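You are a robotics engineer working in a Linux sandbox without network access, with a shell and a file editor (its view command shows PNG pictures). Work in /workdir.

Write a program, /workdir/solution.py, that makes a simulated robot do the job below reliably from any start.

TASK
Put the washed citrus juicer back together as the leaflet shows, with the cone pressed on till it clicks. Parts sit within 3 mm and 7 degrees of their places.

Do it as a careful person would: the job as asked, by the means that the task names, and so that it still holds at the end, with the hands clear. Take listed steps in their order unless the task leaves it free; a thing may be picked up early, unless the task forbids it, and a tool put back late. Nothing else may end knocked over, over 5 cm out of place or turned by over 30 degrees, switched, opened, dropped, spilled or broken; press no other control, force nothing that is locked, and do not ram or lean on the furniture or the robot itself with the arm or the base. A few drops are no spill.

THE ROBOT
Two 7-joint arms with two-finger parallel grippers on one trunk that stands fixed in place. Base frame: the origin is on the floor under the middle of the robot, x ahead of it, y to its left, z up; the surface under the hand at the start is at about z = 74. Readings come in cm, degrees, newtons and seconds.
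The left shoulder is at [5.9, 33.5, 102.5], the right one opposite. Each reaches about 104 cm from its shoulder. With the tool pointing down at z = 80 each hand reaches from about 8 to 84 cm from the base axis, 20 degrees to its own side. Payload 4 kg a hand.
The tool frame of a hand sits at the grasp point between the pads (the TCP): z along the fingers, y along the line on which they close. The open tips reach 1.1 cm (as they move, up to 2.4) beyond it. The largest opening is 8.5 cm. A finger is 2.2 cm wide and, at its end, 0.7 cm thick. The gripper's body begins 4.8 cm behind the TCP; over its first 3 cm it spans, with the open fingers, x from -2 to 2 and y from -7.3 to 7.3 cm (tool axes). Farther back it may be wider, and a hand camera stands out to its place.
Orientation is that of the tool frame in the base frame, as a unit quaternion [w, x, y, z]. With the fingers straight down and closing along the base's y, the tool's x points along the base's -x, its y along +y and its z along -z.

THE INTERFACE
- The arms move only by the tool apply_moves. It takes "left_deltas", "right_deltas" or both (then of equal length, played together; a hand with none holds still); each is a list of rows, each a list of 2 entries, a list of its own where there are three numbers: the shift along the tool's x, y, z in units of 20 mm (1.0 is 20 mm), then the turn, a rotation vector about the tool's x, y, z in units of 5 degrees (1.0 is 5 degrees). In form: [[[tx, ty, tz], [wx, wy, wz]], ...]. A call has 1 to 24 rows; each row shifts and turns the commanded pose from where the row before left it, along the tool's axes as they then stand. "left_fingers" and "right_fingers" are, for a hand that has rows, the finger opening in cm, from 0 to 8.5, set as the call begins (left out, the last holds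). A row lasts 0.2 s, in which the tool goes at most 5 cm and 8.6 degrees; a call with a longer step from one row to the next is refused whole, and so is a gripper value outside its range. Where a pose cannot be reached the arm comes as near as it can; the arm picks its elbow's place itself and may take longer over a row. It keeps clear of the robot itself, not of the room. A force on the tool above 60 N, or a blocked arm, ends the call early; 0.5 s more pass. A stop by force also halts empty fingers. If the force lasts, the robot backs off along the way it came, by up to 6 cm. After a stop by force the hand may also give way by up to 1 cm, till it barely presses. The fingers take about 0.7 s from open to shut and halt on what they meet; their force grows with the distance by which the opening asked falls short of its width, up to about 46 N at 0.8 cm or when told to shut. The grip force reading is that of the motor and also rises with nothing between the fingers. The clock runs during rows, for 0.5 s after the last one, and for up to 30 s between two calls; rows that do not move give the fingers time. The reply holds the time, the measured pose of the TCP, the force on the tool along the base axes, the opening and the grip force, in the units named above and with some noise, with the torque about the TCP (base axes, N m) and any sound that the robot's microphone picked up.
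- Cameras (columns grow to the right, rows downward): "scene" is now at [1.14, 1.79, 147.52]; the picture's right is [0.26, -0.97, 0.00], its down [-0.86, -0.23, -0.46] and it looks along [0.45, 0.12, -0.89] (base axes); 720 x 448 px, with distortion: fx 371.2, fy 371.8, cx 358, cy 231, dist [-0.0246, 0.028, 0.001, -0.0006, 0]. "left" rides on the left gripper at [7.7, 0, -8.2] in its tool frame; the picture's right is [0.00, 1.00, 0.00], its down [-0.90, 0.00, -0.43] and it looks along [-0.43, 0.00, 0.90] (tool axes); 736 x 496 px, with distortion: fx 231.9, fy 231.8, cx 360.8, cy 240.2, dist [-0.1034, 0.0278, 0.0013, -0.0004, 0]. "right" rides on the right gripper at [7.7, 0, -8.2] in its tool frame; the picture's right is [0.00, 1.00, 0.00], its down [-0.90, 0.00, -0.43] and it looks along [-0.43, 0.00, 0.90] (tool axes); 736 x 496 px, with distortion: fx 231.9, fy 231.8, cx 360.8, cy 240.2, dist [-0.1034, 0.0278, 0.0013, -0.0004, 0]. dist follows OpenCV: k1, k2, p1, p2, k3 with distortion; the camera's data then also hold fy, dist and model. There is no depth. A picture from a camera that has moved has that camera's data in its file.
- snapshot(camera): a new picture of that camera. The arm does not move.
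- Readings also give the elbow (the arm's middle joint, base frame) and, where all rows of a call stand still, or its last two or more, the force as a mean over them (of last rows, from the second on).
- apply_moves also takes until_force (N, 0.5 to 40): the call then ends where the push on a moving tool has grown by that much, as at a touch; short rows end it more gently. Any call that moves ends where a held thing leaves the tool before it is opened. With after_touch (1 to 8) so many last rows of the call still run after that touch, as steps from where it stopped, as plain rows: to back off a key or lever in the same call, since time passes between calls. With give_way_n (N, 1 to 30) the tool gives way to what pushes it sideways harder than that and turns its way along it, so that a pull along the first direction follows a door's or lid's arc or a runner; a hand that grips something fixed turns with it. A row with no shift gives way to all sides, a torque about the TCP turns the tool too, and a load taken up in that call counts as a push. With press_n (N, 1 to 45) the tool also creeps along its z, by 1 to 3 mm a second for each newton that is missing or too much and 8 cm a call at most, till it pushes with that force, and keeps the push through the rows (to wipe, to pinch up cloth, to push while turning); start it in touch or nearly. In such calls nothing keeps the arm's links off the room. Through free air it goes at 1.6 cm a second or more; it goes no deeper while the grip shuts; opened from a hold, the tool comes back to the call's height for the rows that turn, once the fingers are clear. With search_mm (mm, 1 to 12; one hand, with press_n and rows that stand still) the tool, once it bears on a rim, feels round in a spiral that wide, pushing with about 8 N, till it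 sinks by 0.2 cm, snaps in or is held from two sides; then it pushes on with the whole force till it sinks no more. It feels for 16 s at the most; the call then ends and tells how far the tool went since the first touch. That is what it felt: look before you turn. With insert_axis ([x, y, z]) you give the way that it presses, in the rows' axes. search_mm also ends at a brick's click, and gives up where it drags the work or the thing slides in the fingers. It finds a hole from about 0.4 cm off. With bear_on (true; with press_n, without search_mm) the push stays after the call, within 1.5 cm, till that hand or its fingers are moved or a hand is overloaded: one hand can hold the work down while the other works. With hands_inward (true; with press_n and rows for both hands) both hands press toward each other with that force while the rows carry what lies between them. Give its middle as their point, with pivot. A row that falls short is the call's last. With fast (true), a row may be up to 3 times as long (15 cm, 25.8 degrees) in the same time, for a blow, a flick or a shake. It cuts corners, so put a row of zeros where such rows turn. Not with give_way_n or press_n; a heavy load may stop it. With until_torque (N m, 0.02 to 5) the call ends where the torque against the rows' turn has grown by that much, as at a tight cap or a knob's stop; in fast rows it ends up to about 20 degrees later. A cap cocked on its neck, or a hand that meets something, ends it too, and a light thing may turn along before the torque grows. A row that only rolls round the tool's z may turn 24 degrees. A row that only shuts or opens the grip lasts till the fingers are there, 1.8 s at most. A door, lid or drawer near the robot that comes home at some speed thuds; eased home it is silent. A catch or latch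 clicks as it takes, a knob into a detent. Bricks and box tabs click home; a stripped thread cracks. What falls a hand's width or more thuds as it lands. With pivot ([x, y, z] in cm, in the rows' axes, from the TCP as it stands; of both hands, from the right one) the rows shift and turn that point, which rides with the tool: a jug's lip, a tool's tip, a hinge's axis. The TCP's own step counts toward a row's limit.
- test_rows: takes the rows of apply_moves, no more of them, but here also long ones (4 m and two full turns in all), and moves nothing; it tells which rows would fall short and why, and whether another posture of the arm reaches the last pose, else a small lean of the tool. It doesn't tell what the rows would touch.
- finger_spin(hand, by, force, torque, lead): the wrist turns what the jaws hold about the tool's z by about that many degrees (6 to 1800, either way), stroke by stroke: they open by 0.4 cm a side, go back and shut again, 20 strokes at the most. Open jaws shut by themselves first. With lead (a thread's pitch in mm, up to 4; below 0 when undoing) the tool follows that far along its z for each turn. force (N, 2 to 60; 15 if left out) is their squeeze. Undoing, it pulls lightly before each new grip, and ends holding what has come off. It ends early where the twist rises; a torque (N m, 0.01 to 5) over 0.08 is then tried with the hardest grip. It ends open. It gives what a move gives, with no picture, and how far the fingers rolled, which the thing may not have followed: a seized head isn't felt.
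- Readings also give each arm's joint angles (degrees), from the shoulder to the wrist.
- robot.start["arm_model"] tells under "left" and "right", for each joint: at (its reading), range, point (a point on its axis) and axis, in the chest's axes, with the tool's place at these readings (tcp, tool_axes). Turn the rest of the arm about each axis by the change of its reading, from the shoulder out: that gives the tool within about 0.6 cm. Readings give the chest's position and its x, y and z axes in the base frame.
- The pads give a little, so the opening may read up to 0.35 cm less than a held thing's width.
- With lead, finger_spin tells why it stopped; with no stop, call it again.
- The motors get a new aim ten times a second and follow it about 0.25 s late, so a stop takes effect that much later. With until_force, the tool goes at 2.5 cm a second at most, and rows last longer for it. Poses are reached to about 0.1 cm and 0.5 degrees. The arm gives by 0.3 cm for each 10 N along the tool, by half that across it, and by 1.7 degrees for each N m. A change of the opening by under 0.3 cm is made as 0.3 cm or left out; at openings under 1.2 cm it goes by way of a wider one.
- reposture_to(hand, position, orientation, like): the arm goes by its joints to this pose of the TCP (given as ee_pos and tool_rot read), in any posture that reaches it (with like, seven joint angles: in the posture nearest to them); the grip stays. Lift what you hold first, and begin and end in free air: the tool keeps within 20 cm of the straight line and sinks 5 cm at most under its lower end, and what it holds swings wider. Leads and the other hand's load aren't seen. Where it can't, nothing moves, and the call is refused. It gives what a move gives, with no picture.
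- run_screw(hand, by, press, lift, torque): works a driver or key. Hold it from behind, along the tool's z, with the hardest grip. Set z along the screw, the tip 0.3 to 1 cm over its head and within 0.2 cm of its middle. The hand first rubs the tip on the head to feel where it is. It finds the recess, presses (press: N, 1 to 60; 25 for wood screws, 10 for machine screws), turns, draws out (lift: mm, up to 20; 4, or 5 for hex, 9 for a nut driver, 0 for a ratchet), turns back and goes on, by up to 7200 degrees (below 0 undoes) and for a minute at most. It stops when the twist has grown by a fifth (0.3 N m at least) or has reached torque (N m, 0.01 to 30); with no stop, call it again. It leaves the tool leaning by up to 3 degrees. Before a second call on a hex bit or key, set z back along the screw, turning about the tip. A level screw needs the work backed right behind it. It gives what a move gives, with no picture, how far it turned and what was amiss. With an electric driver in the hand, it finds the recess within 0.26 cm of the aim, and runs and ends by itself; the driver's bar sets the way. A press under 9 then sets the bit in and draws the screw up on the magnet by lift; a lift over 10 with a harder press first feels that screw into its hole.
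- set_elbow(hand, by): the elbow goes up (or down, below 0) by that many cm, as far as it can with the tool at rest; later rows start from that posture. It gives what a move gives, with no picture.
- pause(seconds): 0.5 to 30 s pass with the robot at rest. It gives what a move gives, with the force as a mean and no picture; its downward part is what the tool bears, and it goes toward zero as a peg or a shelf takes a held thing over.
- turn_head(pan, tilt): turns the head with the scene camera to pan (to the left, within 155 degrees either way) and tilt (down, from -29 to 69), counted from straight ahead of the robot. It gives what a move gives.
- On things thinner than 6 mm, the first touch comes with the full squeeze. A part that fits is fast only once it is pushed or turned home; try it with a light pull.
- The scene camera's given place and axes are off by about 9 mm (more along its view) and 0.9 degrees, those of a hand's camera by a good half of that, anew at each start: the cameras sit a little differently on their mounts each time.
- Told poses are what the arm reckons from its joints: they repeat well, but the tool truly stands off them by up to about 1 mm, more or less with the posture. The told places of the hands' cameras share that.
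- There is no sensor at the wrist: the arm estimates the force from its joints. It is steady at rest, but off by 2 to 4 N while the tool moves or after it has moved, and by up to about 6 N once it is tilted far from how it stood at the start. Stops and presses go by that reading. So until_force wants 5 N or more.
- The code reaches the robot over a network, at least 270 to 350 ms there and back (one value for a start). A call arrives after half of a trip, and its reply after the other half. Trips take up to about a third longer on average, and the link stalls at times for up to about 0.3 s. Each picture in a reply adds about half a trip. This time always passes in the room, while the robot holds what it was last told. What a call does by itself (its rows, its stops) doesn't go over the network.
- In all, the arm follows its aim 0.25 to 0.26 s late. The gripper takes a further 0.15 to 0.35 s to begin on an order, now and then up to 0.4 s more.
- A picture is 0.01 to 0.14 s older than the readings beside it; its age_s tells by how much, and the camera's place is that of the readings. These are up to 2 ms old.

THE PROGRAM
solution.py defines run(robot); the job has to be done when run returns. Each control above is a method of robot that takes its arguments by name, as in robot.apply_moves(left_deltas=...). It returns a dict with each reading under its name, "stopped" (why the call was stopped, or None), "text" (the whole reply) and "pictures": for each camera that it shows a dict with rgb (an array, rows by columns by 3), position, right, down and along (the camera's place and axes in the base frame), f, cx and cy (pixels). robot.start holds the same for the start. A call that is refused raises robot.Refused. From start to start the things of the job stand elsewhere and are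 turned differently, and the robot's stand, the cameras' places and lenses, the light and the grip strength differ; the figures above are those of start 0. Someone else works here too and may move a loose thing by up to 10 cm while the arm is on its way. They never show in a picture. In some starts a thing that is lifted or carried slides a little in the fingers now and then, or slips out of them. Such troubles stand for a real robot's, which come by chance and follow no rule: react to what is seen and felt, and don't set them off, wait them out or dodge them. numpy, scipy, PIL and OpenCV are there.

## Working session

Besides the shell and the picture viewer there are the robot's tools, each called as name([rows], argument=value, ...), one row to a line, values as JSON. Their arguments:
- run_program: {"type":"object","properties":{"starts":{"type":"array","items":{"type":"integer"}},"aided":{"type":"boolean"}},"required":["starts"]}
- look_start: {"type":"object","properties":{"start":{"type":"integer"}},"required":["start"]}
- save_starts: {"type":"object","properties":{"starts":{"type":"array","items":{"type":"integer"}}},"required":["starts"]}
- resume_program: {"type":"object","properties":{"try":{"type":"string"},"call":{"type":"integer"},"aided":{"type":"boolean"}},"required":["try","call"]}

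Start 0 reads:
t: 0.0
left_ee_pos: [48.71, 24.07, 101.3]
left_tool_rot: [0.0, 0.001, 1.0, 0.001]
left_wrist_force: [0.0, 0.0, 0.0]
left_moment: [0.0, 0.0, 0.0]
left_opening: 8.52
left_grasp_force: 0.0
left_joint angles: [-7.5, 21.7, -27.5, 88.5, 10.4, 72.3, 158.6]
left_elbow: [20.98, 35.58, 141.69]
right_ee_pos: [42.69, -17.01, 107.67]
right_tool_rot: [0.0, -0.001, 1.0, 0.0]
right_wrist_force: [0.0, 0.0, 0.0]
right_moment: [0.0, 0.0, 0.0]
right_opening: 8.52
right_grasp_force: 0.1
right_joint angles: [-10.0, 17.4, -45.5, 85.7, 12.4, 82.2, 144.2]
right_elbow: [17.79, -35.79, 142.78]
chest position: [0.0, 0.01, 102.49]
chest axes: [[1.0, 0.0004, 0.0], [-0.0004, 1.0, 0.0], [0.0, 0.0, 1.0]]
head pan, tilt: [14.9, 62.4]
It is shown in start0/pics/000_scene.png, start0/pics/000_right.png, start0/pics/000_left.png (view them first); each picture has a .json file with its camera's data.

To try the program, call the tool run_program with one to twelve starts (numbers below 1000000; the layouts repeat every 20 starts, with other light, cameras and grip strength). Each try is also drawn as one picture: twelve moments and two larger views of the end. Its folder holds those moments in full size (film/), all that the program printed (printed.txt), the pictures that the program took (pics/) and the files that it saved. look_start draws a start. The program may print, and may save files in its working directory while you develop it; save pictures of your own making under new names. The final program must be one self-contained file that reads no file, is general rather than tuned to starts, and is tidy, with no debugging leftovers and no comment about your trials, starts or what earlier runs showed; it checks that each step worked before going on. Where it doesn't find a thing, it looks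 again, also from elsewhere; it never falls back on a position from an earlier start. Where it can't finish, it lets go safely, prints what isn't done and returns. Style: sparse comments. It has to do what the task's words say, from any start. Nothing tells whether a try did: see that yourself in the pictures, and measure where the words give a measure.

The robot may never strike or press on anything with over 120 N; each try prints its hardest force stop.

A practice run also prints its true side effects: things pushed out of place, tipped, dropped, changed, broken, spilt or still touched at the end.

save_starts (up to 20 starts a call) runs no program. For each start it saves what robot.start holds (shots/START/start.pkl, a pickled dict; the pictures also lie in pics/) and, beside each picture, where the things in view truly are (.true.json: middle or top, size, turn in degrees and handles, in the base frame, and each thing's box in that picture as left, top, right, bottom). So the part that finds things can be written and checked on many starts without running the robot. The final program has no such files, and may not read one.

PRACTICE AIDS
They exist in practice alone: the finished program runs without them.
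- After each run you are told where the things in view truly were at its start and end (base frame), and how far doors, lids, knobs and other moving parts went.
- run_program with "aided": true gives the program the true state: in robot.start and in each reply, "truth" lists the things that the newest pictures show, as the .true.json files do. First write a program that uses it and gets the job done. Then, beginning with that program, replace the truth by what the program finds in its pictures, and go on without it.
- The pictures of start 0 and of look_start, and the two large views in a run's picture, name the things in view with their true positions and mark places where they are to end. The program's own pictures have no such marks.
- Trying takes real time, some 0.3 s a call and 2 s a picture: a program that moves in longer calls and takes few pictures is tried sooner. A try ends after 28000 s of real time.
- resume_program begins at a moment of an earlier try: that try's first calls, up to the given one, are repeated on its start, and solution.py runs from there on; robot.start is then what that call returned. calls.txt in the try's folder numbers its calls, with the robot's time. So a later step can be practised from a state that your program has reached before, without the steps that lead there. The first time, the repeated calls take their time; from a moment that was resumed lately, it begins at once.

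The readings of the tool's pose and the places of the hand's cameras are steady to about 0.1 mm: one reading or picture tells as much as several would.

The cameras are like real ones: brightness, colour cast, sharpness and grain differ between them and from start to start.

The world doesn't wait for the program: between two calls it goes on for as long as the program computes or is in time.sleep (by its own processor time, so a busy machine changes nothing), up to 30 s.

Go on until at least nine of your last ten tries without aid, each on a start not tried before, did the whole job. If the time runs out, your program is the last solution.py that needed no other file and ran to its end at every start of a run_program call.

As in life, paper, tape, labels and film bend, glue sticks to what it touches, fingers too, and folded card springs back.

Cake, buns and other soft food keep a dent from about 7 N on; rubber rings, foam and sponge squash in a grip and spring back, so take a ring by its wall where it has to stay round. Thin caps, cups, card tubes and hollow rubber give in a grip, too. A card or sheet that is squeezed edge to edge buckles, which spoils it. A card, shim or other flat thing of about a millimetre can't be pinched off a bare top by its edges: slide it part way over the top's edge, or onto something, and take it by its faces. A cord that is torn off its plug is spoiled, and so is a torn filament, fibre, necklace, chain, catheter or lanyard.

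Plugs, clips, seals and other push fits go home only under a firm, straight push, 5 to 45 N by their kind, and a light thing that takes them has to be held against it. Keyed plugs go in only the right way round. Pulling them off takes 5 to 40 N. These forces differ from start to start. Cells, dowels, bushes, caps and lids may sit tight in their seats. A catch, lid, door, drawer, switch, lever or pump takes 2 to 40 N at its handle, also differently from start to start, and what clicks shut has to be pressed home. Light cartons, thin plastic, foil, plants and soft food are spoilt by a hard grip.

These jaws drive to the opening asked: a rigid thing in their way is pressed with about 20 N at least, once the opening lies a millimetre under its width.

```bash
cd /workdir; ls -laR . | head -50; nproc; free -g; python3 -V; pip list 2>/dev/null
```

```text
.:
total 16
drwxr-xr-x  4 agent agent 4096 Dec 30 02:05 .
drwxr-xr-x 22 root  root  4096 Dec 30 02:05 ..
drwxr-xr-x  2 agent agent 4096 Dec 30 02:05 pics
drwxr-xr-x  3 agent agent 4096 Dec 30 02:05 start0

./pics:
total 8
drwxr-xr-x 2 agent agent 4096 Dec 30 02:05 .
drwxr-xr-x 4 agent agent 4096 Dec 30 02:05 ..

./start0:
total 12
drwxr-xr-x 3 agent agent 4096 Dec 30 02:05 .
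drwxr-xr-x 4 agent agent 4096 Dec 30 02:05 ..
drwxr-xr-x 2 agent agent 4096 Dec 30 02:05 pics

./start0/pics:
total 1432
drwxr-xr-x 2 agent agent   4096 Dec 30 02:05 .
drwxr-xr-x 3 agent agent   4096 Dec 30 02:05 ..
-rw-r--r-- 1 agent agent    272 Jan  1  1970 000_left.json
-rw-r--r-- 1 agent agent 440829 Jan  1  1970 000_left.png
-rw-r--r-- 1 agent agent    273 Jan  1  1970 000_right.json
-rw-r--r-- 1 agent agent 544408 Jan  1  1970 000_right.png
-rw-r--r-- 1 agent agent    271 Jan  1  1970 000_scene.json
-rw-r--r-- 1 agent agent 455057 Jan  1  1970 000_scene.png
2
               total        used        free      shared  buff/cache   available
Mem:               3           0           3           0           0           3
Swap:              0           0           0
Python 3.13.15
```

View /workdir/start0/pics/000_scene.png

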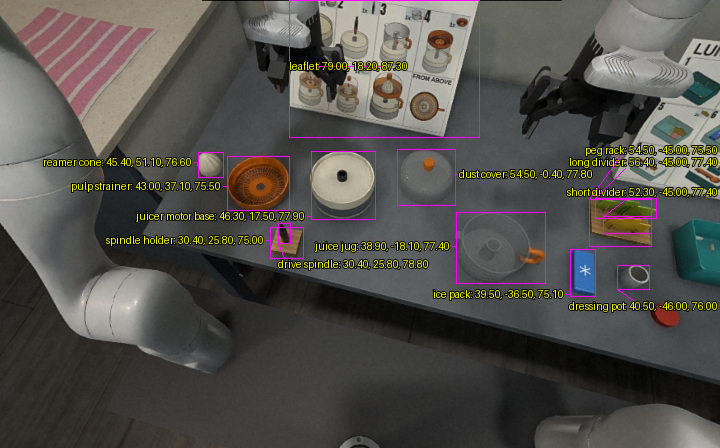

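View /workdir/start0/pics/000_right.png

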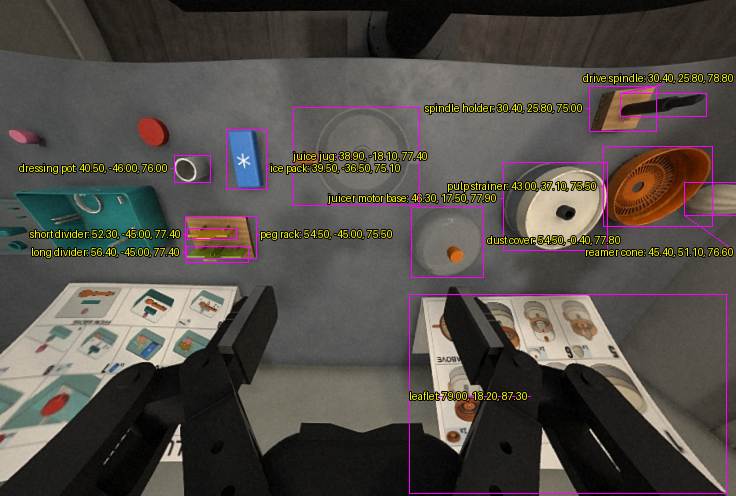

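View /workdir/start0/pics/000_left.png

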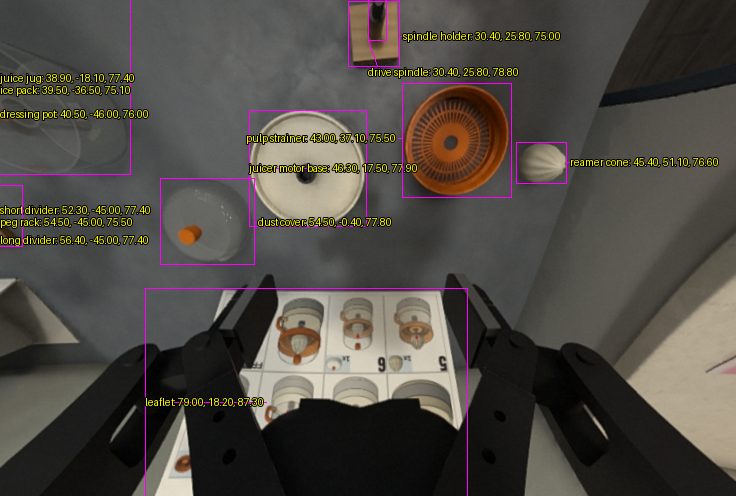

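save_starts(starts=[0,1,2,3,4,5,6,7,8,9,10,11,12,13,14,15,16,17,18,19])

```text
shots/0: start.pkl, pics/000_scene.true.json, pics/000_right.true.json, pics/000_left.true.json
shots/1: start.pkl, pics/000_scene.true.json, pics/000_right.true.json, pics/000_left.true.json
shots/2: start.pkl, pics/000_scene.true.json, pics/000_right.true.json, pics/000_left.true.json
shots/3: start.pkl, pics/000_scene.true.json, pics/000_right.true.json, pics/000_left.true.json
shots/4: start.pkl, pics/000_scene.true.json, pics/000_right.true.json, pics/000_left.true.json
shots/5: start.pkl, pics/000_scene.true.json, pics/000_right.true.json, pics/000_left.true.json
shots/6: start.pkl, pics/000_scene.true.json, pics/000_right.true.json, pics/000_left.true.json
shots/7: start.pkl, pics/000_scene.true.json, pics/000_right.true.json, pics/000_left.true.json
shots/8: start.pkl, pics/000_scene.true.json, pics/000_right.true.json, pics/000_left.true.json
shots/9: start.pkl, pics/000_scene.true.json, pics/000_right.true.json, pics/000_left.true.json
shots/10: start.pkl, pics/000_scene.true.json, pics/000_right.true.json, pics/000_left.true.json
shots/11: start.pkl, pics/000_scene.true.json, pics/000_right.true.json, pics/000_left.true.json
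shots/12: start.pkl, pics/000_scene.true.json, pics/000_right.true.json, pics/000_left.true.json
shots/13: start.pkl, pics/000_scene.true.json, pics/000_right.true.json, pics/000_left.true.json
shots/14: start.pkl, pics/000_scene.true.json, pics/000_right.true.json, pics/000_left.true.json
shots/15: start.pkl, pics/000_scene.true.json, pics/000_right.true.json, pics/000_left.true.json
shots/16: start.pkl, pics/000_scene.true.json, pics/000_right.true.json, pics/000_left.true.json
shots/17: start.pkl, pics/000_scene.true.json, pics/000_right.true.json, pics/000_left.true.json
shots/18: start.pkl, pics/000_scene.true.json, pics/000_right.true.json, pics/000_left.true.json
shots/19: start.pkl, pics/000_scene.true.json, pics/000_right.true.json, pics/000_left.true.json
```

```bash
cd /workdir; ls -R shots/0; cat shots/0/pics/000_scene.true.json; echo; python3 -c "
import pickle
d=pickle.load(open('shots/0/start.pkl','rb'))
for k,v in d.items():
    if k=='pictures':
        for c,p in v.items():
            print(c,{a:(b if a!='rgb' else b.shape) for a,b in p.items()})
    else: print(k,repr(v))
"
```

```text
shots/0:
pics
start.pkl

shots/0/pics:
000_left.json
000_left.png
000_left.true.json
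000_right.json
000_right.png
000_right.true.json
000_scene.json
000_scene.png
000_scene.true.json
{"time_s": 0.0, "things": [{"name": "juicer motor base", "centre": [46.3, 17.5, 77.9], "size": [14.4, 14.4, 7.8], "yaw": -95.0, "tilt": 0, "foot_top_z": [74.0, 81.8], "box": [311, 151, 375, 219]}, {"name": "drive spindle", "centre": [30.4, 25.8, 78.8], "size": [1.7, 1.7, 8.8], "yaw": -85.0, "tilt": 0, "foot_top_z": [74.4, 83.2], "box": [278, 223, 290, 243]}, {"name": "juice jug", "centre": [38.9, -18.1, 77.4], "size": [18.9, 13.5, 6.8], "yaw": -88.0, "tilt": 0, "foot_top_z": [74.0, 80.8], "box": [456, 212, 545, 283]}, {"name": "pulp strainer", "centre": [43.0, 37.1, 75.5], "size": [13.9, 13.9, 3.0], "yaw": 1.0, "tilt": 0, "foot_top_z": [74.0, 77.0], "box": [227, 156, 289, 210]}, {"name": "dust cover", "centre": [54.5, -0.4, 77.8], "size": [13.0, 13.0, 7.7], "yaw": 89.0, "tilt": 0, "foot_top_z": [74.0, 81.7], "box": [397, 149, 455, 205]}, {"name": "reamer cone", "centre": [45.4, 51.1, 76.6], "size": [5.4, 5.4, 5.2], "yaw": 75.0, "tilt": 0, "foot_top_z": [74.0, 79.2], "box": [198, 152, 223, 177]}, {"name": "spindle holder", "centre": [30.4, 25.8, 75.0], "size": [5.6, 5.6, 2.0], "yaw": -85.0, "tilt": 0, "foot_top_z": [74.0, 76.0], "box": [270, 227, 303, 258]}, {"name": "leaflet", "centre": [79.0, 18.2, 87.3], "size": [42.0, 19.3, 26.5], "yaw": -90.0, "tilt": 0, "foot_top_z": [74.0, 100.5], "box": [289, 0, 479, 137]}, {"name": "ice pack", "centre": [39.5, -36.5, 75.1], "size": [4.2, 9.4, 2.2], "yaw": -90.0, "tilt": 0, "foot_top_z": [74.0, 76.2], "box": [570, 249, 595, 296]}, {"name": "short divider", "centre": [52.3, -45.0, 77.4], "size": [7.9, 0.3, 4.8], "yaw": -90.0, "tilt": 0, "foot_top_z": [75.0, 79.8], "box": [603, 216, 651, 233]}, {"name": "dressing pot", "centre": [40.5,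 -46.0, 76.0], "size": [3.8, 3.8, 4.0], "yaw": -90.0, "tilt": 0, "foot_top_z": [74.0, 78.0], "box": [617, 265, 649, 289]}, {"name": "long divider", "centre": [56.4, -45.0, 77.4], "size": [11.1, 0.9, 4.8], "yaw": -90.0, "tilt": 0, "foot_top_z": [75.0, 79.8], "box": [595, 198, 656, 218]}, {"name": "peg rack", "centre": [54.5, -45.0, 75.5], "size": [12.4, 9.0, 3.0], "yaw": -90.0, "tilt": 0, "foot_top_z": [74.0, 77.0], "box": [589, 199, 651, 246]}]}
stopped None
text 't: 0.0\nleft_ee_pos: [48.71, 24.07, 101.3]\nleft_tool_rot: [0.0, 0.001, 1.0, 0.001]\nleft_wrist_force: [0.0, 0.0, 0.0]\nleft_moment: [0.0, 0.0, 0.0]\nleft_opening: 8.52\nleft_grasp_force: 0.0\nleft_joint angles: [-7.5, 21.7, -27.5, 88.5, 10.4, 72.3, 158.6]\nleft_elbow: [20.98, 35.58, 141.69]\nright_ee_pos: [42.69, -17.01, 107.67]\nright_tool_rot: [0.0, -0.001, 1.0, 0.0]\nright_wrist_force: [0.0, 0.0, 0.0]\nright_moment: [0.0, 0.0, 0.0]\nright_opening: 8.52\nright_grasp_force: 0.1\nright_joint angles: [-10.0, 17.4, -45.5, 85.7, 12.4, 82.2, 144.2]\nright_elbow: [17.79, -35.79, 142.78]\nchest position: [0.0, 0.01, 102.49]\nchest axes: [[1.0, 0.0004, 0.0], [-0.0004, 1.0, 0.0], [0.0, 0.0, 1.0]]\nhead pan, tilt: [14.9, 62.4]'
t 0.0
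left_ee_pos [48.71, 24.07, 101.3]
left_tool_rot [0.0, 0.001, 1.0, 0.001]
left_wrist_force [0.0, 0.0, 0.0]
left_moment [0.0, 0.0, 0.0]
left_opening 8.52
left_grasp_force 0.0
left_joint angles [-7.5, 21.7, -27.5, 88.5, 10.4, 72.3, 158.6]
left_elbow [20.98, 35.58, 141.69]
right_ee_pos [42.69, -17.01, 107.67]
right_tool_rot [0.0, -0.001, 1.0, 0.0]
right_wrist_force [0.0, 0.0, 0.0]
right_moment [0.0, 0.0, 0.0]
right_opening 8.52
right_grasp_force 0.1
right_joint angles [-10.0, 17.4, -45.5, 85.7, 12.4, 82.2, 144.2]
right_elbow [17.79, -35.79, 142.78]
chest position [0.0, 0.01, 102.49]
chest axes [[1.0, 0.0004, 0.0], [-0.0004, 1.0, 0.0], [0.0, 0.0, 1.0]]
head pan, tilt [14.9, 62.4]
scene {'position': array([  1.14,   1.79, 147.52]), 'right': array([ 0.2574, -0.9663,  0.    ]), 'down': array([-0.8566, -0.2282, -0.4629]), 'along': array([ 0.4473,  0.1192, -0.8864]), 'f': 371.2, 'cx': 358.0, 'cy': 231.0, 'fy': 371.8, 'dist': array([-0.0246,  0.028 ,  0.001 , -0.0006,  0.    ]), 'model': 'radial', 'age_s': 0.039, 'rgb': (448, 720, 3)}
right {'position': array([ 35.  , -16.89, 115.87]), 'right': array([-3.e-04,  1.e+00,  8.e-04]), 'down': array([ 9.031e-01, -1.000e-04,  4.296e-01]), 'along': array([ 4.296e-01,  8.000e-04, -9.031e-01]), 'f': 231.9, 'cx': 360.8, 'cy': 240.2, 'fy': 231.8, 'dist': array([-0.1034,  0.0278,  0.0013, -0.0004,  0.    ]), 'model': 'radial', 'age_s': 0.044, 'rgb': (496, 736, 3)}
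left {'position': array([ 41.12,  24.12, 109.47]), 'right': array([0.0027, 1.    , 0.0017]), 'down': array([ 0.9031, -0.0032,  0.4295]), 'along': array([ 4.295e-01,  3.000e-04, -9.031e-01]), 'f': 231.9, 'cx': 360.8, 'cy': 240.2, 'fy': 231.8, 'dist': array([-0.1034,  0.0278,  0.0013, -0.0004,  0.    ]), 'model': 'radial', 'age_s': 0.051, 'rgb': (496, 736, 3)}
arm_model {'left': {'at': [-7.51, 21.68, -27.48, 88.54, 10.38, 72.32, 158.62], 'range': [[-175.0, 175.0], [-126.0, 126.0], [-175.0, 175.0], [2.0, 145.0], [-175.0, 175.0], [-117.0, 117.0], [-175.0, 175.0]], 'point': [[6.0, 33.0, -12.84], [5.93, 33.53, 0.0], [13.55, 35.18, 19.55], [21.06, 35.6, 39.21], [39.34, 27.74, 32.98], [48.73, 24.03, 29.76], [48.72, 24.04, 13.01]], 'axis': [[0.0, 0.0, -1.0], [-0.1306, 0.9914, 0.0], [0.3663, 0.0483, 0.9293], [0.3092, 0.9356, -0.1705], [0.8866, -0.3485, -0.304], [0.3661, 0.9306, 0.0011], [0.0, 0.0012, -1.0]], 'slides': [False, False, False, False, False, False, False], 'tcp': [48.73, 24.05, -1.19], 'tool_axes': [[-1.0, 0.0017, 0.0], [0.0017, 1.0, 0.0012], [0.0, 0.0012, -1.0]]}, 'right': {'at': [-10.04, 17.39, -45.54, 85.65, 12.42, 82.16, 144.19], 'range': [[-175.0, 175.0], [-126.0, 126.0], [-175.0, 175.0], [2.0, 145.0], [-175.0, 175.0], [-117.0, 117.0], [-175.0, 175.0]], 'point': [[6.0, -33.0, -12.84], [5.91, -33.53, 0.0], [11.99, -35.25, 20.08], [17.83, -35.83, 40.29], [34.21, -23.22, 37.58], [42.7, -17.05, 36.14], [42.69, -17.03, 19.39]], 'axis': [[0.0, 0.0, 1.0], [0.1743, 0.9847, 0.0], [-0.2943, 0.0521, -0.9543], [-0.5486, 0.8084, 0.2133], [-0.8027, -0.5806, 0.1364], [-0.5861, 0.8102, 0.0002], [0.0002, -0.0002, 1.0]], 'slides': [False, False, False, False, False, False, False], 'tcp': [42.69, -17.03, 5.19], 'tool_axes': [[-1.0, -0.0012, 0.0002], [-0.0012, 1.0, 0.0002], [-0.0002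, 0.0002, -1.0]]}}
```

```bash
cd /workdir; mkdir -p work; cat > work/summ.py <<'E'
import json,pickle,numpy as np,cv2
for s in range(20):
    d=pickle.load(open(f'shots/{s}/start.pkl','rb'))
    T={}
    for c in ['scene','left','right']:
        for t in json.load(open(f'shots/{s}/pics/000_{c}.true.json'))['things']:
            T.setdefault(t['name'],t)
    print('---',s,d['left_ee_pos'],d['right_ee_pos'],d['head pan, tilt'],d['chest position'],d['pictures']['scene']['position'],d['pictures']['scene']['f'],d['pictures']['left']['f'])
    for n,t in T.items():
        if any(k in n for k in ['juic','spindle','strainer','cover','cone','leaflet']):
            print('   ',n,t['centre'],t['size'],t['yaw'],t['tilt'],t['foot_top_z'],{k:v for k,v in t.items() if k not in('name','centre','size','yaw','tilt','foot_top_z','box')})
    print('    others',[n for n in T if not any(k in n for k in ['juic','spindle','strainer','cover','cone','leaflet'])])
ims=[cv2.imread(f'shots/{s}/pics/000_scene.png') for s in range(20)]
for k in range(0,20,4):
    cv2.imwrite(f'work/m{k//4}.png',np.vstack([np.hstack(ims[k:k+2]),np.hstack(ims[k+2:k+4])]))
E
python3 work/summ.py
```

```text
--- 0 [48.71, 24.07, 101.3] [42.69, -17.01, 107.67] [14.9, 62.4] [0.0, 0.01, 102.49] [  1.14   1.79 147.52] 371.2 231.9
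    juicer motor base [46.3, 17.5, 77.9] [14.4, 14.4, 7.8] -95.0 0 [74.0, 81.8] {}
    drive spindle [30.4, 25.8, 78.8] [1.7, 1.7, 8.8] -85.0 0 [74.4, 83.2] {}
    juice jug [38.9, -18.1, 77.4] [18.9, 13.5, 6.8] -88.0 0 [74.0, 80.8] {}
    pulp strainer [43.0, 37.1, 75.5] [13.9, 13.9, 3.0] 1.0 0 [74.0, 77.0] {}
    dust cover [54.5, -0.4, 77.8] [13.0, 13.0, 7.7] 89.0 0 [74.0, 81.7] {}
    reamer cone [45.4, 51.1, 76.6] [5.4, 5.4, 5.2] 75.0 0 [74.0, 79.2] {}
    spindle holder [30.4, 25.8, 75.0] [5.6, 5.6, 2.0] -85.0 0 [74.0, 76.0] {}
    leaflet [79.0, 18.2, 87.3] [42.0, 19.3, 26.5] -90.0 0 [74.0, 100.5] {}
    others ['ice pack', 'short divider', 'dressing pot', 'long divider', 'peg rack']
--- 1 [43.35, 32.94, 105.06] [44.53, -11.26, 106.8] [8.7, 66.8] [-0.0, 0.01, 102.47] [  0.68   0.96 147.03] 352.3 231.9
    juicer motor base [46.7, 21.8, 77.9] [14.4, 14.4, 7.8] 7.0 0 [74.0, 81.8] {}
    drive spindle [28.4, 36.6, 78.8] [1.7, 1.7, 8.8] -87.0 0 [74.4, 83.2] {}
    juice jug [30.4, -15.1, 77.4] [18.9, 13.5, 6.8] -100.0 0 [74.0, 80.8] {}
    pulp strainer [47.2, 42.0, 75.5] [13.9, 13.9, 3.0] 51.0 0 [74.0, 77.0] {}
    dust cover [47.5, -1.4, 77.8] [13.0, 13.0, 7.7] 0.0 0 [74.0, 81.7] {}
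    reamer cone [31.2, 49.1, 76.6] [5.4, 5.4, 5.2] -153.0 0 [74.0, 79.2] {}
    spindle holder [28.4, 36.6, 75.0] [5.6, 5.6, 2.0] -87.0 0 [74.0, 76.0] {}
    leaflet [73.0, 12.5, 87.3] [42.0, 19.3, 26.5] -87.0 0 [74.0, 100.5] {}
    others ['ice pack', 'short divider']
--- 2 [41.89, 18.93, 110.78] [42.98, -16.3, 110.13] [5.1, 62.9] [0.0, -0.01, 102.48] [  1.28   0.62 147.47] 317.6 231.9
    juicer motor base [51.0, 19.6, 77.9] [14.4, 14.4, 7.8] -79.0 0 [74.0, 81.8] {}
    drive spindle [26.2, 29.0, 78.8] [1.7, 1.7, 8.8] -117.0 0 [74.4, 83.2] {}
    juice jug [32.8, -10.7, 77.4] [18.9, 13.5, 6.8] 168.0 0 [74.0, 80.8] {}
    pulp strainer [57.9, 40.4, 75.5] [13.9, 13.9, 3.0] 3.0 0 [74.0, 77.0] {}
    dust cover [52.6, -7.0, 77.8] [13.0, 13.0, 7.7] -180.0 0 [74.0, 81.7] {}
    reamer cone [34.1, 43.1, 76.6] [5.4, 5.4, 5.2] -108.0 0 [74.0, 79.2] {}
    spindle holder [26.2, 29.0, 75.0] [5.6, 5.6, 2.0] -117.0 0 [74.0, 76.0] {}
    leaflet [72.6, 8.2, 87.3] [42.0, 19.3, 26.5] -90.0 0 [74.0, 100.5] {}
    others ['ice pack', 'short divider', 'long divider']
--- 3 [46.59, 28.11, 101.81] [49.42, -22.58, 103.18] [2.2, 58.9] [-0.0, -0.0, 102.49] [  1.85   0.29 147.97] 344.3 231.9
    juicer motor base [55.2, 9.0, 77.9] [14.4, 14.4, 7.8] 106.0 0 [74.0, 81.8] {}
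    drive spindle [37.7, 22.7, 78.8] [1.7, 1.7, 8.8] -101.0 0 [74.4, 83.2] {}
    juice jug [36.5, 5.9, 77.4] [18.9, 13.5, 6.8] 91.0 0 [74.0, 80.8] {}
    pulp strainer [56.6, 34.3, 75.5] [13.9, 13.9, 3.0] -62.0 0 [74.0, 77.0] {}
    dust cover [51.6, -14.8, 77.8] [13.0, 13.0, 7.7] 72.0 0 [74.0, 81.7] {}
    reamer cone [38.7, 36.5, 76.6] [5.4, 5.4, 5.2] 93.0 0 [74.0, 79.2] {}
    spindle holder [37.7, 22.7, 75.0] [5.6, 5.6, 2.0] -101.0 0 [74.0, 76.0] {}
    others ['ice pack', 'short divider', 'long divider', 'peg rack', 'dressing pot']
--- 4 [41.22, 20.22, 107.63] [41.99, -18.72, 106.89] [13.3, 60.3] [-0.01, 0.0, 102.5] [  1.47   1.68 147.79] 298.3 231.9
    juicer motor base [35.5, 11.0, 77.9] [14.4, 14.4, 7.8] -76.0 0 [74.0, 81.8] {}
    drive spindle [29.2, 29.4, 78.8] [1.7, 1.7, 8.8] -87.0 0 [74.4, 83.2] {}
    juice jug [34.0, -9.0, 77.4] [18.9, 13.5, 6.8] 90.0 0 [74.0, 80.8] {}
    pulp strainer [51.1, 30.9, 75.5] [13.9, 13.9, 3.0] -28.0 0 [74.0, 77.0] {}
    dust cover [53.7, -13.1, 77.8] [13.0, 13.0, 7.7] 95.0 0 [74.0, 81.7] {}
    reamer cone [27.9, 46.3, 76.6] [5.4, 5.4, 5.2] 39.0 0 [74.0, 79.2] {}
    spindle holder [29.2, 29.4, 75.0] [5.6, 5.6, 2.0] -87.0 0 [74.0, 76.0] {}
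    leaflet [73.7, 13.9, 87.3] [42.0, 19.3, 26.5] -89.0 0 [74.0, 100.5] {}
    others ['ice pack', 'short divider', 'long divider']
--- 5 [49.03, 23.32, 105.61] [42.47, -17.65, 108.21] [12.8, 60.6] [-0.01, 0.01, 102.48] [  1.44   1.61 147.76] 324.0 231.9
    juicer motor base [44.6, 8.4, 77.9] [14.4, 14.4, 7.8] 151.0 0 [74.0, 81.8] {}
    drive spindle [42.0, 23.9, 78.8] [1.7, 1.7, 8.8] -126.0 0 [74.4, 83.2] {}
    juice jug [36.5, -12.5, 77.4] [18.9, 13.5, 6.8] 3.0 0 [74.0, 80.8] {}
    pulp strainer [56.5, 30.3, 75.5] [13.9, 13.9, 3.0] -103.0 0 [74.0, 77.0] {}
    dust cover [58.4, -12.4, 77.8] [13.0, 13.0, 7.7] -89.0 0 [74.0, 81.7] {}
    reamer cone [29.6, 31.8, 76.6] [5.4, 5.4, 5.2] -81.0 0 [74.0, 79.2] {}
    spindle holder [42.0, 23.9, 75.0] [5.6, 5.6, 2.0] -126.0 0 [74.0, 76.0] {}
    leaflet [77.5, 13.9, 87.3] [42.0, 19.3, 26.5] -90.0 0 [74.0, 100.5] {}
    others ['ice pack']
--- 6 [51.36, 17.75, 103.53] [42.6, -17.31, 106.99] [-0.1, 62.0] [0.01, -0.01, 102.49] [ 1.4300e+00 -1.0000e-02  1.4758e+02] 365.3 231.9
    juicer motor base [49.2, 11.5, 77.9] [14.4, 14.4, 7.8] -180.0 0 [74.0, 81.8] {}
    drive spindle [28.4, 17.5, 78.8] [1.7, 1.7, 8.8] -76.0 0 [74.4, 83.2] {}
    juice jug [28.3, -17.7, 77.4] [18.9, 13.5, 6.8] -87.0 0 [74.0, 80.8] {}
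    pulp strainer [44.1, 32.3, 75.5] [13.9, 13.9, 3.0] 160.0 0 [74.0, 77.0] {}
    dust cover [47.1, -12.6, 77.8] [13.0, 13.0, 7.7] 26.0 0 [74.0, 81.7] {}
    reamer cone [26.7, 32.7, 76.6] [5.4, 5.4, 5.2] 57.0 0 [74.0, 79.2] {}
    leaflet [71.6, -2.7, 87.3] [42.0, 19.3, 26.5] -88.0 0 [74.0, 100.5] {}
    spindle holder [28.4, 17.5, 75.0] [5.6, 5.6, 2.0] -76.0 0 [74.0, 76.0] {}
    others ['ice pack']
--- 7 [51.2, 18.17, 100.87] [49.46, -22.49, 100.92] [14.6, 66.6] [-0.01, -0.01, 102.48] [  0.57   1.61 147.04] 350.7 231.9
    juicer motor base [47.2, 14.6, 77.9] [14.4, 14.4, 7.8] 9.0 0 [74.0, 81.8] {}
    drive spindle [27.3, 16.1, 78.8] [1.7, 1.7, 8.8] -63.0 0 [74.4, 83.2] {}
    juice jug [32.4, -14.2, 77.4] [18.9, 13.5, 6.8] 104.0 0 [74.0, 80.8] {}
    pulp strainer [43.0, 38.7, 75.5] [13.9, 13.9, 3.0] 9.0 0 [74.0, 77.0] {}
    dust cover [55.4, -8.0, 77.8] [13.0, 13.0, 7.7] -92.0 0 [74.0, 81.7] {}
    reamer cone [26.4, 43.2, 76.6] [5.4, 5.4, 5.2] 124.0 0 [74.0, 79.2] {}
    leaflet [74.6, 21.9, 87.3] [42.0, 19.3, 26.5] -89.0 0 [74.0, 100.5] {}
    spindle holder [27.3, 16.1, 75.0] [5.6, 5.6, 2.0] -63.0 0 [74.0, 76.0] {}
    others ['ice pack', 'short divider', 'long divider', 'peg rack', 'dressing pot']
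--- 8 [41.97, 18.69, 109.2] [44.65, -11.1, 110.08] [16.7, 62.0] [-0.0, -0.01, 102.48] [  1.14   2.02 147.58] 348.2 231.9
    juicer motor base [47.7, 16.9, 77.9] [14.4, 14.4, 7.8] -90.0 0 [74.0, 81.8] {}
    drive spindle [35.7, 28.2, 78.8] [1.7, 1.7, 8.8] -95.0 0 [74.4, 83.2] {}
    juice jug [34.2, -7.6, 77.4] [18.9, 13.5, 6.8] -80.0 0 [74.0, 80.8] {}
    pulp strainer [42.6, 43.3, 75.5] [13.9, 13.9, 3.0] -36.0 0 [74.0, 77.0] {}
    dust cover [54.4, -15.6, 77.8] [13.0, 13.0, 7.7] -160.0 0 [74.0, 81.7] {}
    reamer cone [28.8, 13.9, 76.6] [5.4, 5.4, 5.2] -38.0 0 [74.0, 79.2] {}
    spindle holder [35.7, 28.2, 75.0] [5.6, 5.6, 2.0] -95.0 0 [74.0, 76.0] {}
    leaflet [67.9, 21.1, 87.3] [42.0, 19.3, 26.5] -87.0 0 [74.0, 100.5] {}
    others ['ice pack']
--- 9 [41.49, 19.78, 108.97] [44.55, -11.43, 110.84] [25.9, 62.7] [-0.01, -0.01, 102.47] [  0.64   3.02 147.48] 284.8 231.9
    juicer motor base [44.9, 12.5, 77.9] [14.4, 14.4, 7.8] -89.0 0 [74.0, 81.8] {}
    drive spindle [35.0, 25.0, 78.8] [1.7, 1.7, 8.8] -81.0 0 [74.4, 83.2] {}
    juice jug [30.9, -7.0, 77.4] [18.9, 13.5, 6.8] 86.0 0 [74.0, 80.8] {}
    pulp strainer [31.9, 40.0, 75.5] [13.9, 13.9, 3.0] 84.0 0 [74.0, 77.0] {}
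    dust cover [47.7, -6.5, 77.8] [13.0, 13.0, 7.7] -81.0 0 [74.0, 81.7] {}
    reamer cone [27.9, 14.8, 76.6] [5.4, 5.4, 5.2] 156.0 0 [74.0, 79.2] {}
    spindle holder [35.0, 25.0, 75.0] [5.6, 5.6, 2.0] -81.0 0 [74.0, 76.0] {}
    leaflet [72.8, 9.1, 87.3] [42.0, 19.3, 26.5] -76.0 0 [74.0, 100.5] {}
    others []
--- 10 [50.98, 36.49, 109.36] [52.5, -14.24, 102.84] [28.3, 55.2] [0.0, -0.0, 102.49] [  1.38   3.75 148.46] 325.5 231.9
    juicer motor base [52.0, 20.0, 77.9] [14.4, 14.4, 7.8] -113.0 0 [74.0, 81.8] {}
    drive spindle [37.0, 24.3, 78.8] [1.7, 1.7, 8.8] -58.0 0 [74.4, 83.2] {}
    juice jug [36.8, -2.6, 77.4] [18.9, 13.5, 6.8] -111.0 0 [74.0, 80.8] {}
    pulp strainer [54.4, 39.3, 75.5] [13.9, 13.9, 3.0] 173.0 0 [74.0, 77.0] {}
    dust cover [57.9, -10.1, 77.8] [13.0, 13.0, 7.7] -90.0 0 [74.0, 81.7] {}
    reamer cone [31.7, 34.8, 76.6] [5.4, 5.4, 5.2] 51.0 0 [74.0, 79.2] {}
    spindle holder [37.0, 24.3, 75.0] [5.6, 5.6, 2.0] -58.0 0 [74.0, 76.0] {}
    leaflet [79.0, 13.3, 87.3] [42.0, 19.3, 26.5] -98.0 0 [74.0, 100.5] {}
    others ['ice pack', 'short divider', 'long divider']
--- 11 [43.19, 15.89, 107.9] [48.93, -23.64, 100.67] [4.5, 58.6] [-0.0, -0.0, 102.48] [  1.87   0.59 148.01] 320.2 231.9
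    juicer motor base [54.8, 5.8, 77.9] [14.4, 14.4, 7.8] -85.0 0 [74.0, 81.8] {}
    drive spindle [36.5, 25.4, 78.8] [1.7, 1.7, 8.8] -112.0 0 [74.4, 83.2] {}
    juice jug [39.4, -15.9, 77.4] [18.9, 13.5, 6.8] -128.0 0 [74.0, 80.8] {}
    pulp strainer [55.6, 32.4, 75.5] [13.9, 13.9, 3.0] -82.0 0 [74.0, 77.0] {}
    dust cover [34.6, 9.7, 77.8] [13.0, 13.0, 7.7] -180.0 0 [74.0, 81.7] {}
    reamer cone [42.0, 38.4, 76.6] [5.4, 5.4, 5.2] 70.0 0 [74.0, 79.2] {}
    spindle holder [36.5, 25.4, 75.0] [5.6, 5.6, 2.0] -112.0 0 [74.0, 76.0] {}
    leaflet [80.1, -0.6, 87.3] [42.0, 19.3, 26.5] -85.0 0 [74.0, 100.5] {}
    others ['ice pack', 'short divider', 'long divider', 'peg rack', 'dressing pot']
--- 12 [46.54, 28.02, 107.19] [42.3, -17.94, 110.94] [11.0, 59.2] [0.0, -0.0, 102.46] [  1.68   1.41 147.94] 368.6 231.9
    juicer motor base [51.4, 13.9, 77.9] [14.4, 14.4, 7.8] -113.0 0 [74.0, 81.8] {}
    drive spindle [42.1, 38.6, 78.8] [1.7, 1.7, 8.8] -72.0 0 [74.4, 83.2] {}
    juice jug [36.2, -7.9, 77.4] [18.9, 13.5, 6.8] 178.0 0 [74.0, 80.8] {}
    pulp strainer [62.1, 45.9, 75.5] [13.9, 13.9, 3.0] -84.0 0 [74.0, 77.0] {}
    dust cover [57.1, -10.0, 77.8] [13.0, 13.0, 7.7] -89.0 0 [74.0, 81.7] {}
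    reamer cone [46.3, 48.8, 76.6] [5.4, 5.4, 5.2] 35.0 0 [74.0, 79.2] {}
    spindle holder [42.1, 38.6, 75.0] [5.6, 5.6, 2.0] -72.0 0 [74.0, 76.0] {}
    leaflet [80.3, 13.8, 87.3] [42.0, 19.3, 26.5] -92.0 0 [74.0, 100.5] {}
    others ['ice pack', 'short divider']
--- 13 [50.52, 20.12, 105.11] [43.7, -14.37, 109.94] [14.6, 62.6] [0.01, 0.01, 102.48] [  1.13   1.74 147.5 ] 335.2 231.9
    juicer motor base [36.3, 10.4, 77.9] [14.4, 14.4, 7.8] -90.0 0 [74.0, 81.8] {}
    drive spindle [29.9, 24.5, 78.8] [1.7, 1.7, 8.8] -88.0 0 [74.4, 83.2] {}
    juice jug [29.4, -9.9, 77.4] [18.9, 13.5, 6.8] -95.0 0 [74.0, 80.8] {}
    pulp strainer [50.3, 32.1, 75.5] [13.9, 13.9, 3.0] 100.0 0 [74.0, 77.0] {}
    dust cover [56.0, -6.4, 77.8] [13.0, 13.0, 7.7] -83.0 0 [74.0, 81.7] {}
    reamer cone [29.8, 38.7, 76.6] [5.4, 5.4, 5.2] 76.0 0 [74.0, 79.2] {}
    leaflet [69.9, 24.5, 87.3] [42.0, 19.3, 26.5] -89.0 0 [74.0, 100.5] {}
    spindle holder [29.9, 24.5, 75.0] [5.6, 5.6, 2.0] -88.0 0 [74.0, 76.0] {}
    others []
--- 14 [44.67, 10.94, 105.83] [46.19, -28.63, 106.09] [4.9, 59.6] [-0.0, 0.0, 102.48] [  1.73   0.63 147.88] 369.9 231.9
    juicer motor base [43.9, 2.9, 77.9] [14.4, 14.4, 7.8] 180.0 0 [74.0, 81.8] {}
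    drive spindle [30.5, 21.5, 78.8] [1.7, 1.7, 8.8] -63.0 0 [74.4, 83.2] {}
    juice jug [32.6, -17.3, 77.4] [18.9, 13.5, 6.8] -83.0 0 [74.0, 80.8] {}
    pulp strainer [45.1, 26.8, 75.5] [13.9, 13.9, 3.0] 6.0 0 [74.0, 77.0] {}
    dust cover [50.6, -20.9, 77.8] [13.0, 13.0, 7.7] -90.0 0 [74.0, 81.7] {}
    reamer cone [31.8, 9.1, 76.6] [5.4, 5.4, 5.2] -5.0 0 [74.0, 79.2] {}
    spindle holder [30.5, 21.5, 75.0] [5.6, 5.6, 2.0] -63.0 0 [74.0, 76.0] {}
    leaflet [72.7, 7.7, 87.3] [42.0, 19.3, 26.5] -83.0 0 [74.0, 100.5] {}
    others ['ice pack', 'short divider', 'long divider', 'peg rack']
--- 15 [47.76, 25.96, 101.55] [44.63, -11.05, 107.21] [15.5, 60.3] [0.0, -0.01, 102.49] [  1.41   1.94 147.79] 295.4 231.9
    juicer motor base [49.9, 17.3, 77.9] [14.4, 14.4, 7.8] 5.0 0 [74.0, 81.8] {}
    drive spindle [32.0, 28.9, 78.8] [1.7, 1.7, 8.8] -73.0 0 [74.4, 83.2] {}
    juice jug [35.1, -4.4, 77.4] [18.9, 13.5, 6.8] -82.0 0 [74.0, 80.8] {}
    pulp strainer [47.3, 48.3, 75.5] [13.9, 13.9, 3.0] -123.0 0 [74.0, 77.0] {}
    dust cover [54.7, -12.4, 77.8] [13.0, 13.0, 7.7] 8.0 0 [74.0, 81.7] {}
    reamer cone [56.0, 33.8, 76.6] [5.4, 5.4, 5.2] -180.0 0 [74.0, 79.2] {}
    spindle holder [32.0, 28.9, 75.0] [5.6, 5.6, 2.0] -73.0 0 [74.0, 76.0] {}
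    leaflet [77.4, 13.9, 87.3] [42.0, 19.3, 26.5] -85.0 0 [74.0, 100.5] {}
    others ['ice pack']
--- 16 [41.5, 19.75, 110.81] [44.51, -11.49, 105.67] [18.4, 61.8] [0.01, 0.01, 102.5] [  1.09   2.23 147.6 ] 360.0 231.9
    juicer motor base [44.6, 14.6, 77.9] [14.4, 14.4, 7.8] -83.0 0 [74.0, 81.8] {}
    drive spindle [29.9, 30.3, 78.8] [1.7, 1.7, 8.8] -116.0 0 [74.4, 83.2] {}
    juice jug [31.4, -6.0, 77.4] [18.9, 13.5, 6.8] 6.0 0 [74.0, 80.8] {}
    pulp strainer [49.5, 38.6, 75.5] [13.9, 13.9, 3.0] 136.0 0 [74.0, 77.0] {}
    dust cover [50.7, -4.0, 77.8] [13.0, 13.0, 7.7] -95.0 0 [74.0, 81.7] {}
    reamer cone [27.2, 42.9, 76.6] [5.4, 5.4, 5.2] -38.0 0 [74.0, 79.2] {}
    spindle holder [29.9, 30.3, 75.0] [5.6, 5.6, 2.0] -116.0 0 [74.0, 76.0] {}
    leaflet [70.8, 13.1, 87.3] [42.0, 19.3, 26.5] -91.0 0 [74.0, 100.5] {}
    others ['ice pack', 'short divider', 'long divider']
--- 17 [49.1, 30.65, 105.84] [52.64, -13.39, 100.98] [32.4, 61.8] [-0.0, -0.0, 102.49] [  0.36   3.78 147.61] 307.3 231.9
    juicer motor base [47.2, 19.2, 77.9] [14.4, 14.4, 7.8] -156.0 0 [74.0, 81.8] {}
    drive spindle [30.9, 33.7, 78.8] [1.7, 1.7, 8.8] -101.0 0 [74.4, 83.2] {}
    juice jug [32.6, -6.2, 77.4] [18.9, 13.5, 6.8] -106.0 0 [74.0, 80.8] {}
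    pulp strainer [46.7, 40.1, 75.5] [13.9, 13.9, 3.0] -119.0 0 [74.0, 77.0] {}
    dust cover [50.7, -5.5, 77.8] [13.0, 13.0, 7.7] 81.0 0 [74.0, 81.7] {}
    reamer cone [28.5, 17.2, 76.6] [5.4, 5.4, 5.2] -143.0 0 [74.0, 79.2] {}
    leaflet [73.7, 9.2, 87.3] [42.0, 19.3, 26.5] -96.0 0 [74.0, 100.5] {}
    spindle holder [30.9, 33.7, 75.0] [5.6, 5.6, 2.0] -101.0 0 [74.0, 76.0] {}
    others ['ice pack', 'long divider', 'short divider', 'peg rack', 'dressing pot']
--- 18 [49.4, 22.53, 102.48] [43.34, -15.43, 106.74] [11.8, 56.9] [0.01, -0.0, 102.49] [  1.94   1.57 148.23] 371.1 231.9
    juicer motor base [54.8, 14.5, 77.9] [14.4, 14.4, 7.8] -85.0 0 [74.0, 81.8] {}
    drive spindle [35.0, 30.7, 78.8] [1.7, 1.7, 8.8] -87.0 0 [74.4, 83.2] {}
    juice jug [38.9, -6.1, 77.4] [18.9, 13.5, 6.8] -89.0 0 [74.0, 80.8] {}
    pulp strainer [57.7, 33.6, 75.5] [13.9, 13.9, 3.0] -12.0 0 [74.0, 77.0] {}
    dust cover [60.2, -16.7, 77.8] [13.0, 13.0, 7.7] -3.0 0 [74.0, 81.7] {}
    reamer cone [37.6, 51.5, 76.6] [5.4, 5.4, 5.2] 163.0 0 [74.0, 79.2] {}
    spindle holder [35.0, 30.7, 75.0] [5.6, 5.6, 2.0] -87.0 0 [74.0, 76.0] {}
    leaflet [83.2, 20.0, 87.3] [42.0, 19.3, 26.5] -97.0 0 [74.0, 100.5] {}
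    others ['ice pack', 'dressing pot', 'short divider']
--- 19 [51.2, 18.24, 101.68] [49.56, -22.38, 101.72] [15.3, 61.7] [-0.0, -0.0, 102.47] [  1.23   1.86 147.62] 287.2 231.9
    juicer motor base [45.2, 9.1, 77.9] [14.4, 14.4, 7.8] 87.0 0 [74.0, 81.8] {}
    drive spindle [30.6, 19.7, 78.8] [1.7, 1.7, 8.8] -60.0 0 [74.4, 83.2] {}
    juice jug [28.4, -3.5, 77.4] [18.9, 13.5, 6.8] -88.0 0 [74.0, 80.8] {}
    pulp strainer [54.6, 44.0, 75.5] [13.9, 13.9, 3.0] 178.0 0 [74.0, 77.0] {}
    dust cover [45.8, -9.7, 77.8] [13.0, 13.0, 7.7] -22.0 0 [74.0, 81.7] {}
    reamer cone [41.8, 30.2, 76.6] [5.4, 5.4, 5.2] -37.0 0 [74.0, 79.2] {}
    leaflet [75.2, 10.3, 87.3] [42.0, 19.3, 26.5] -92.0 0 [74.0, 100.5] {}
    spindle holder [30.6, 19.7, 75.0] [5.6, 5.6, 2.0] -60.0 0 [74.0, 76.0] {}
    others ['ice pack', 'short divider', 'long divider', 'peg rack', 'dressing pot']
```

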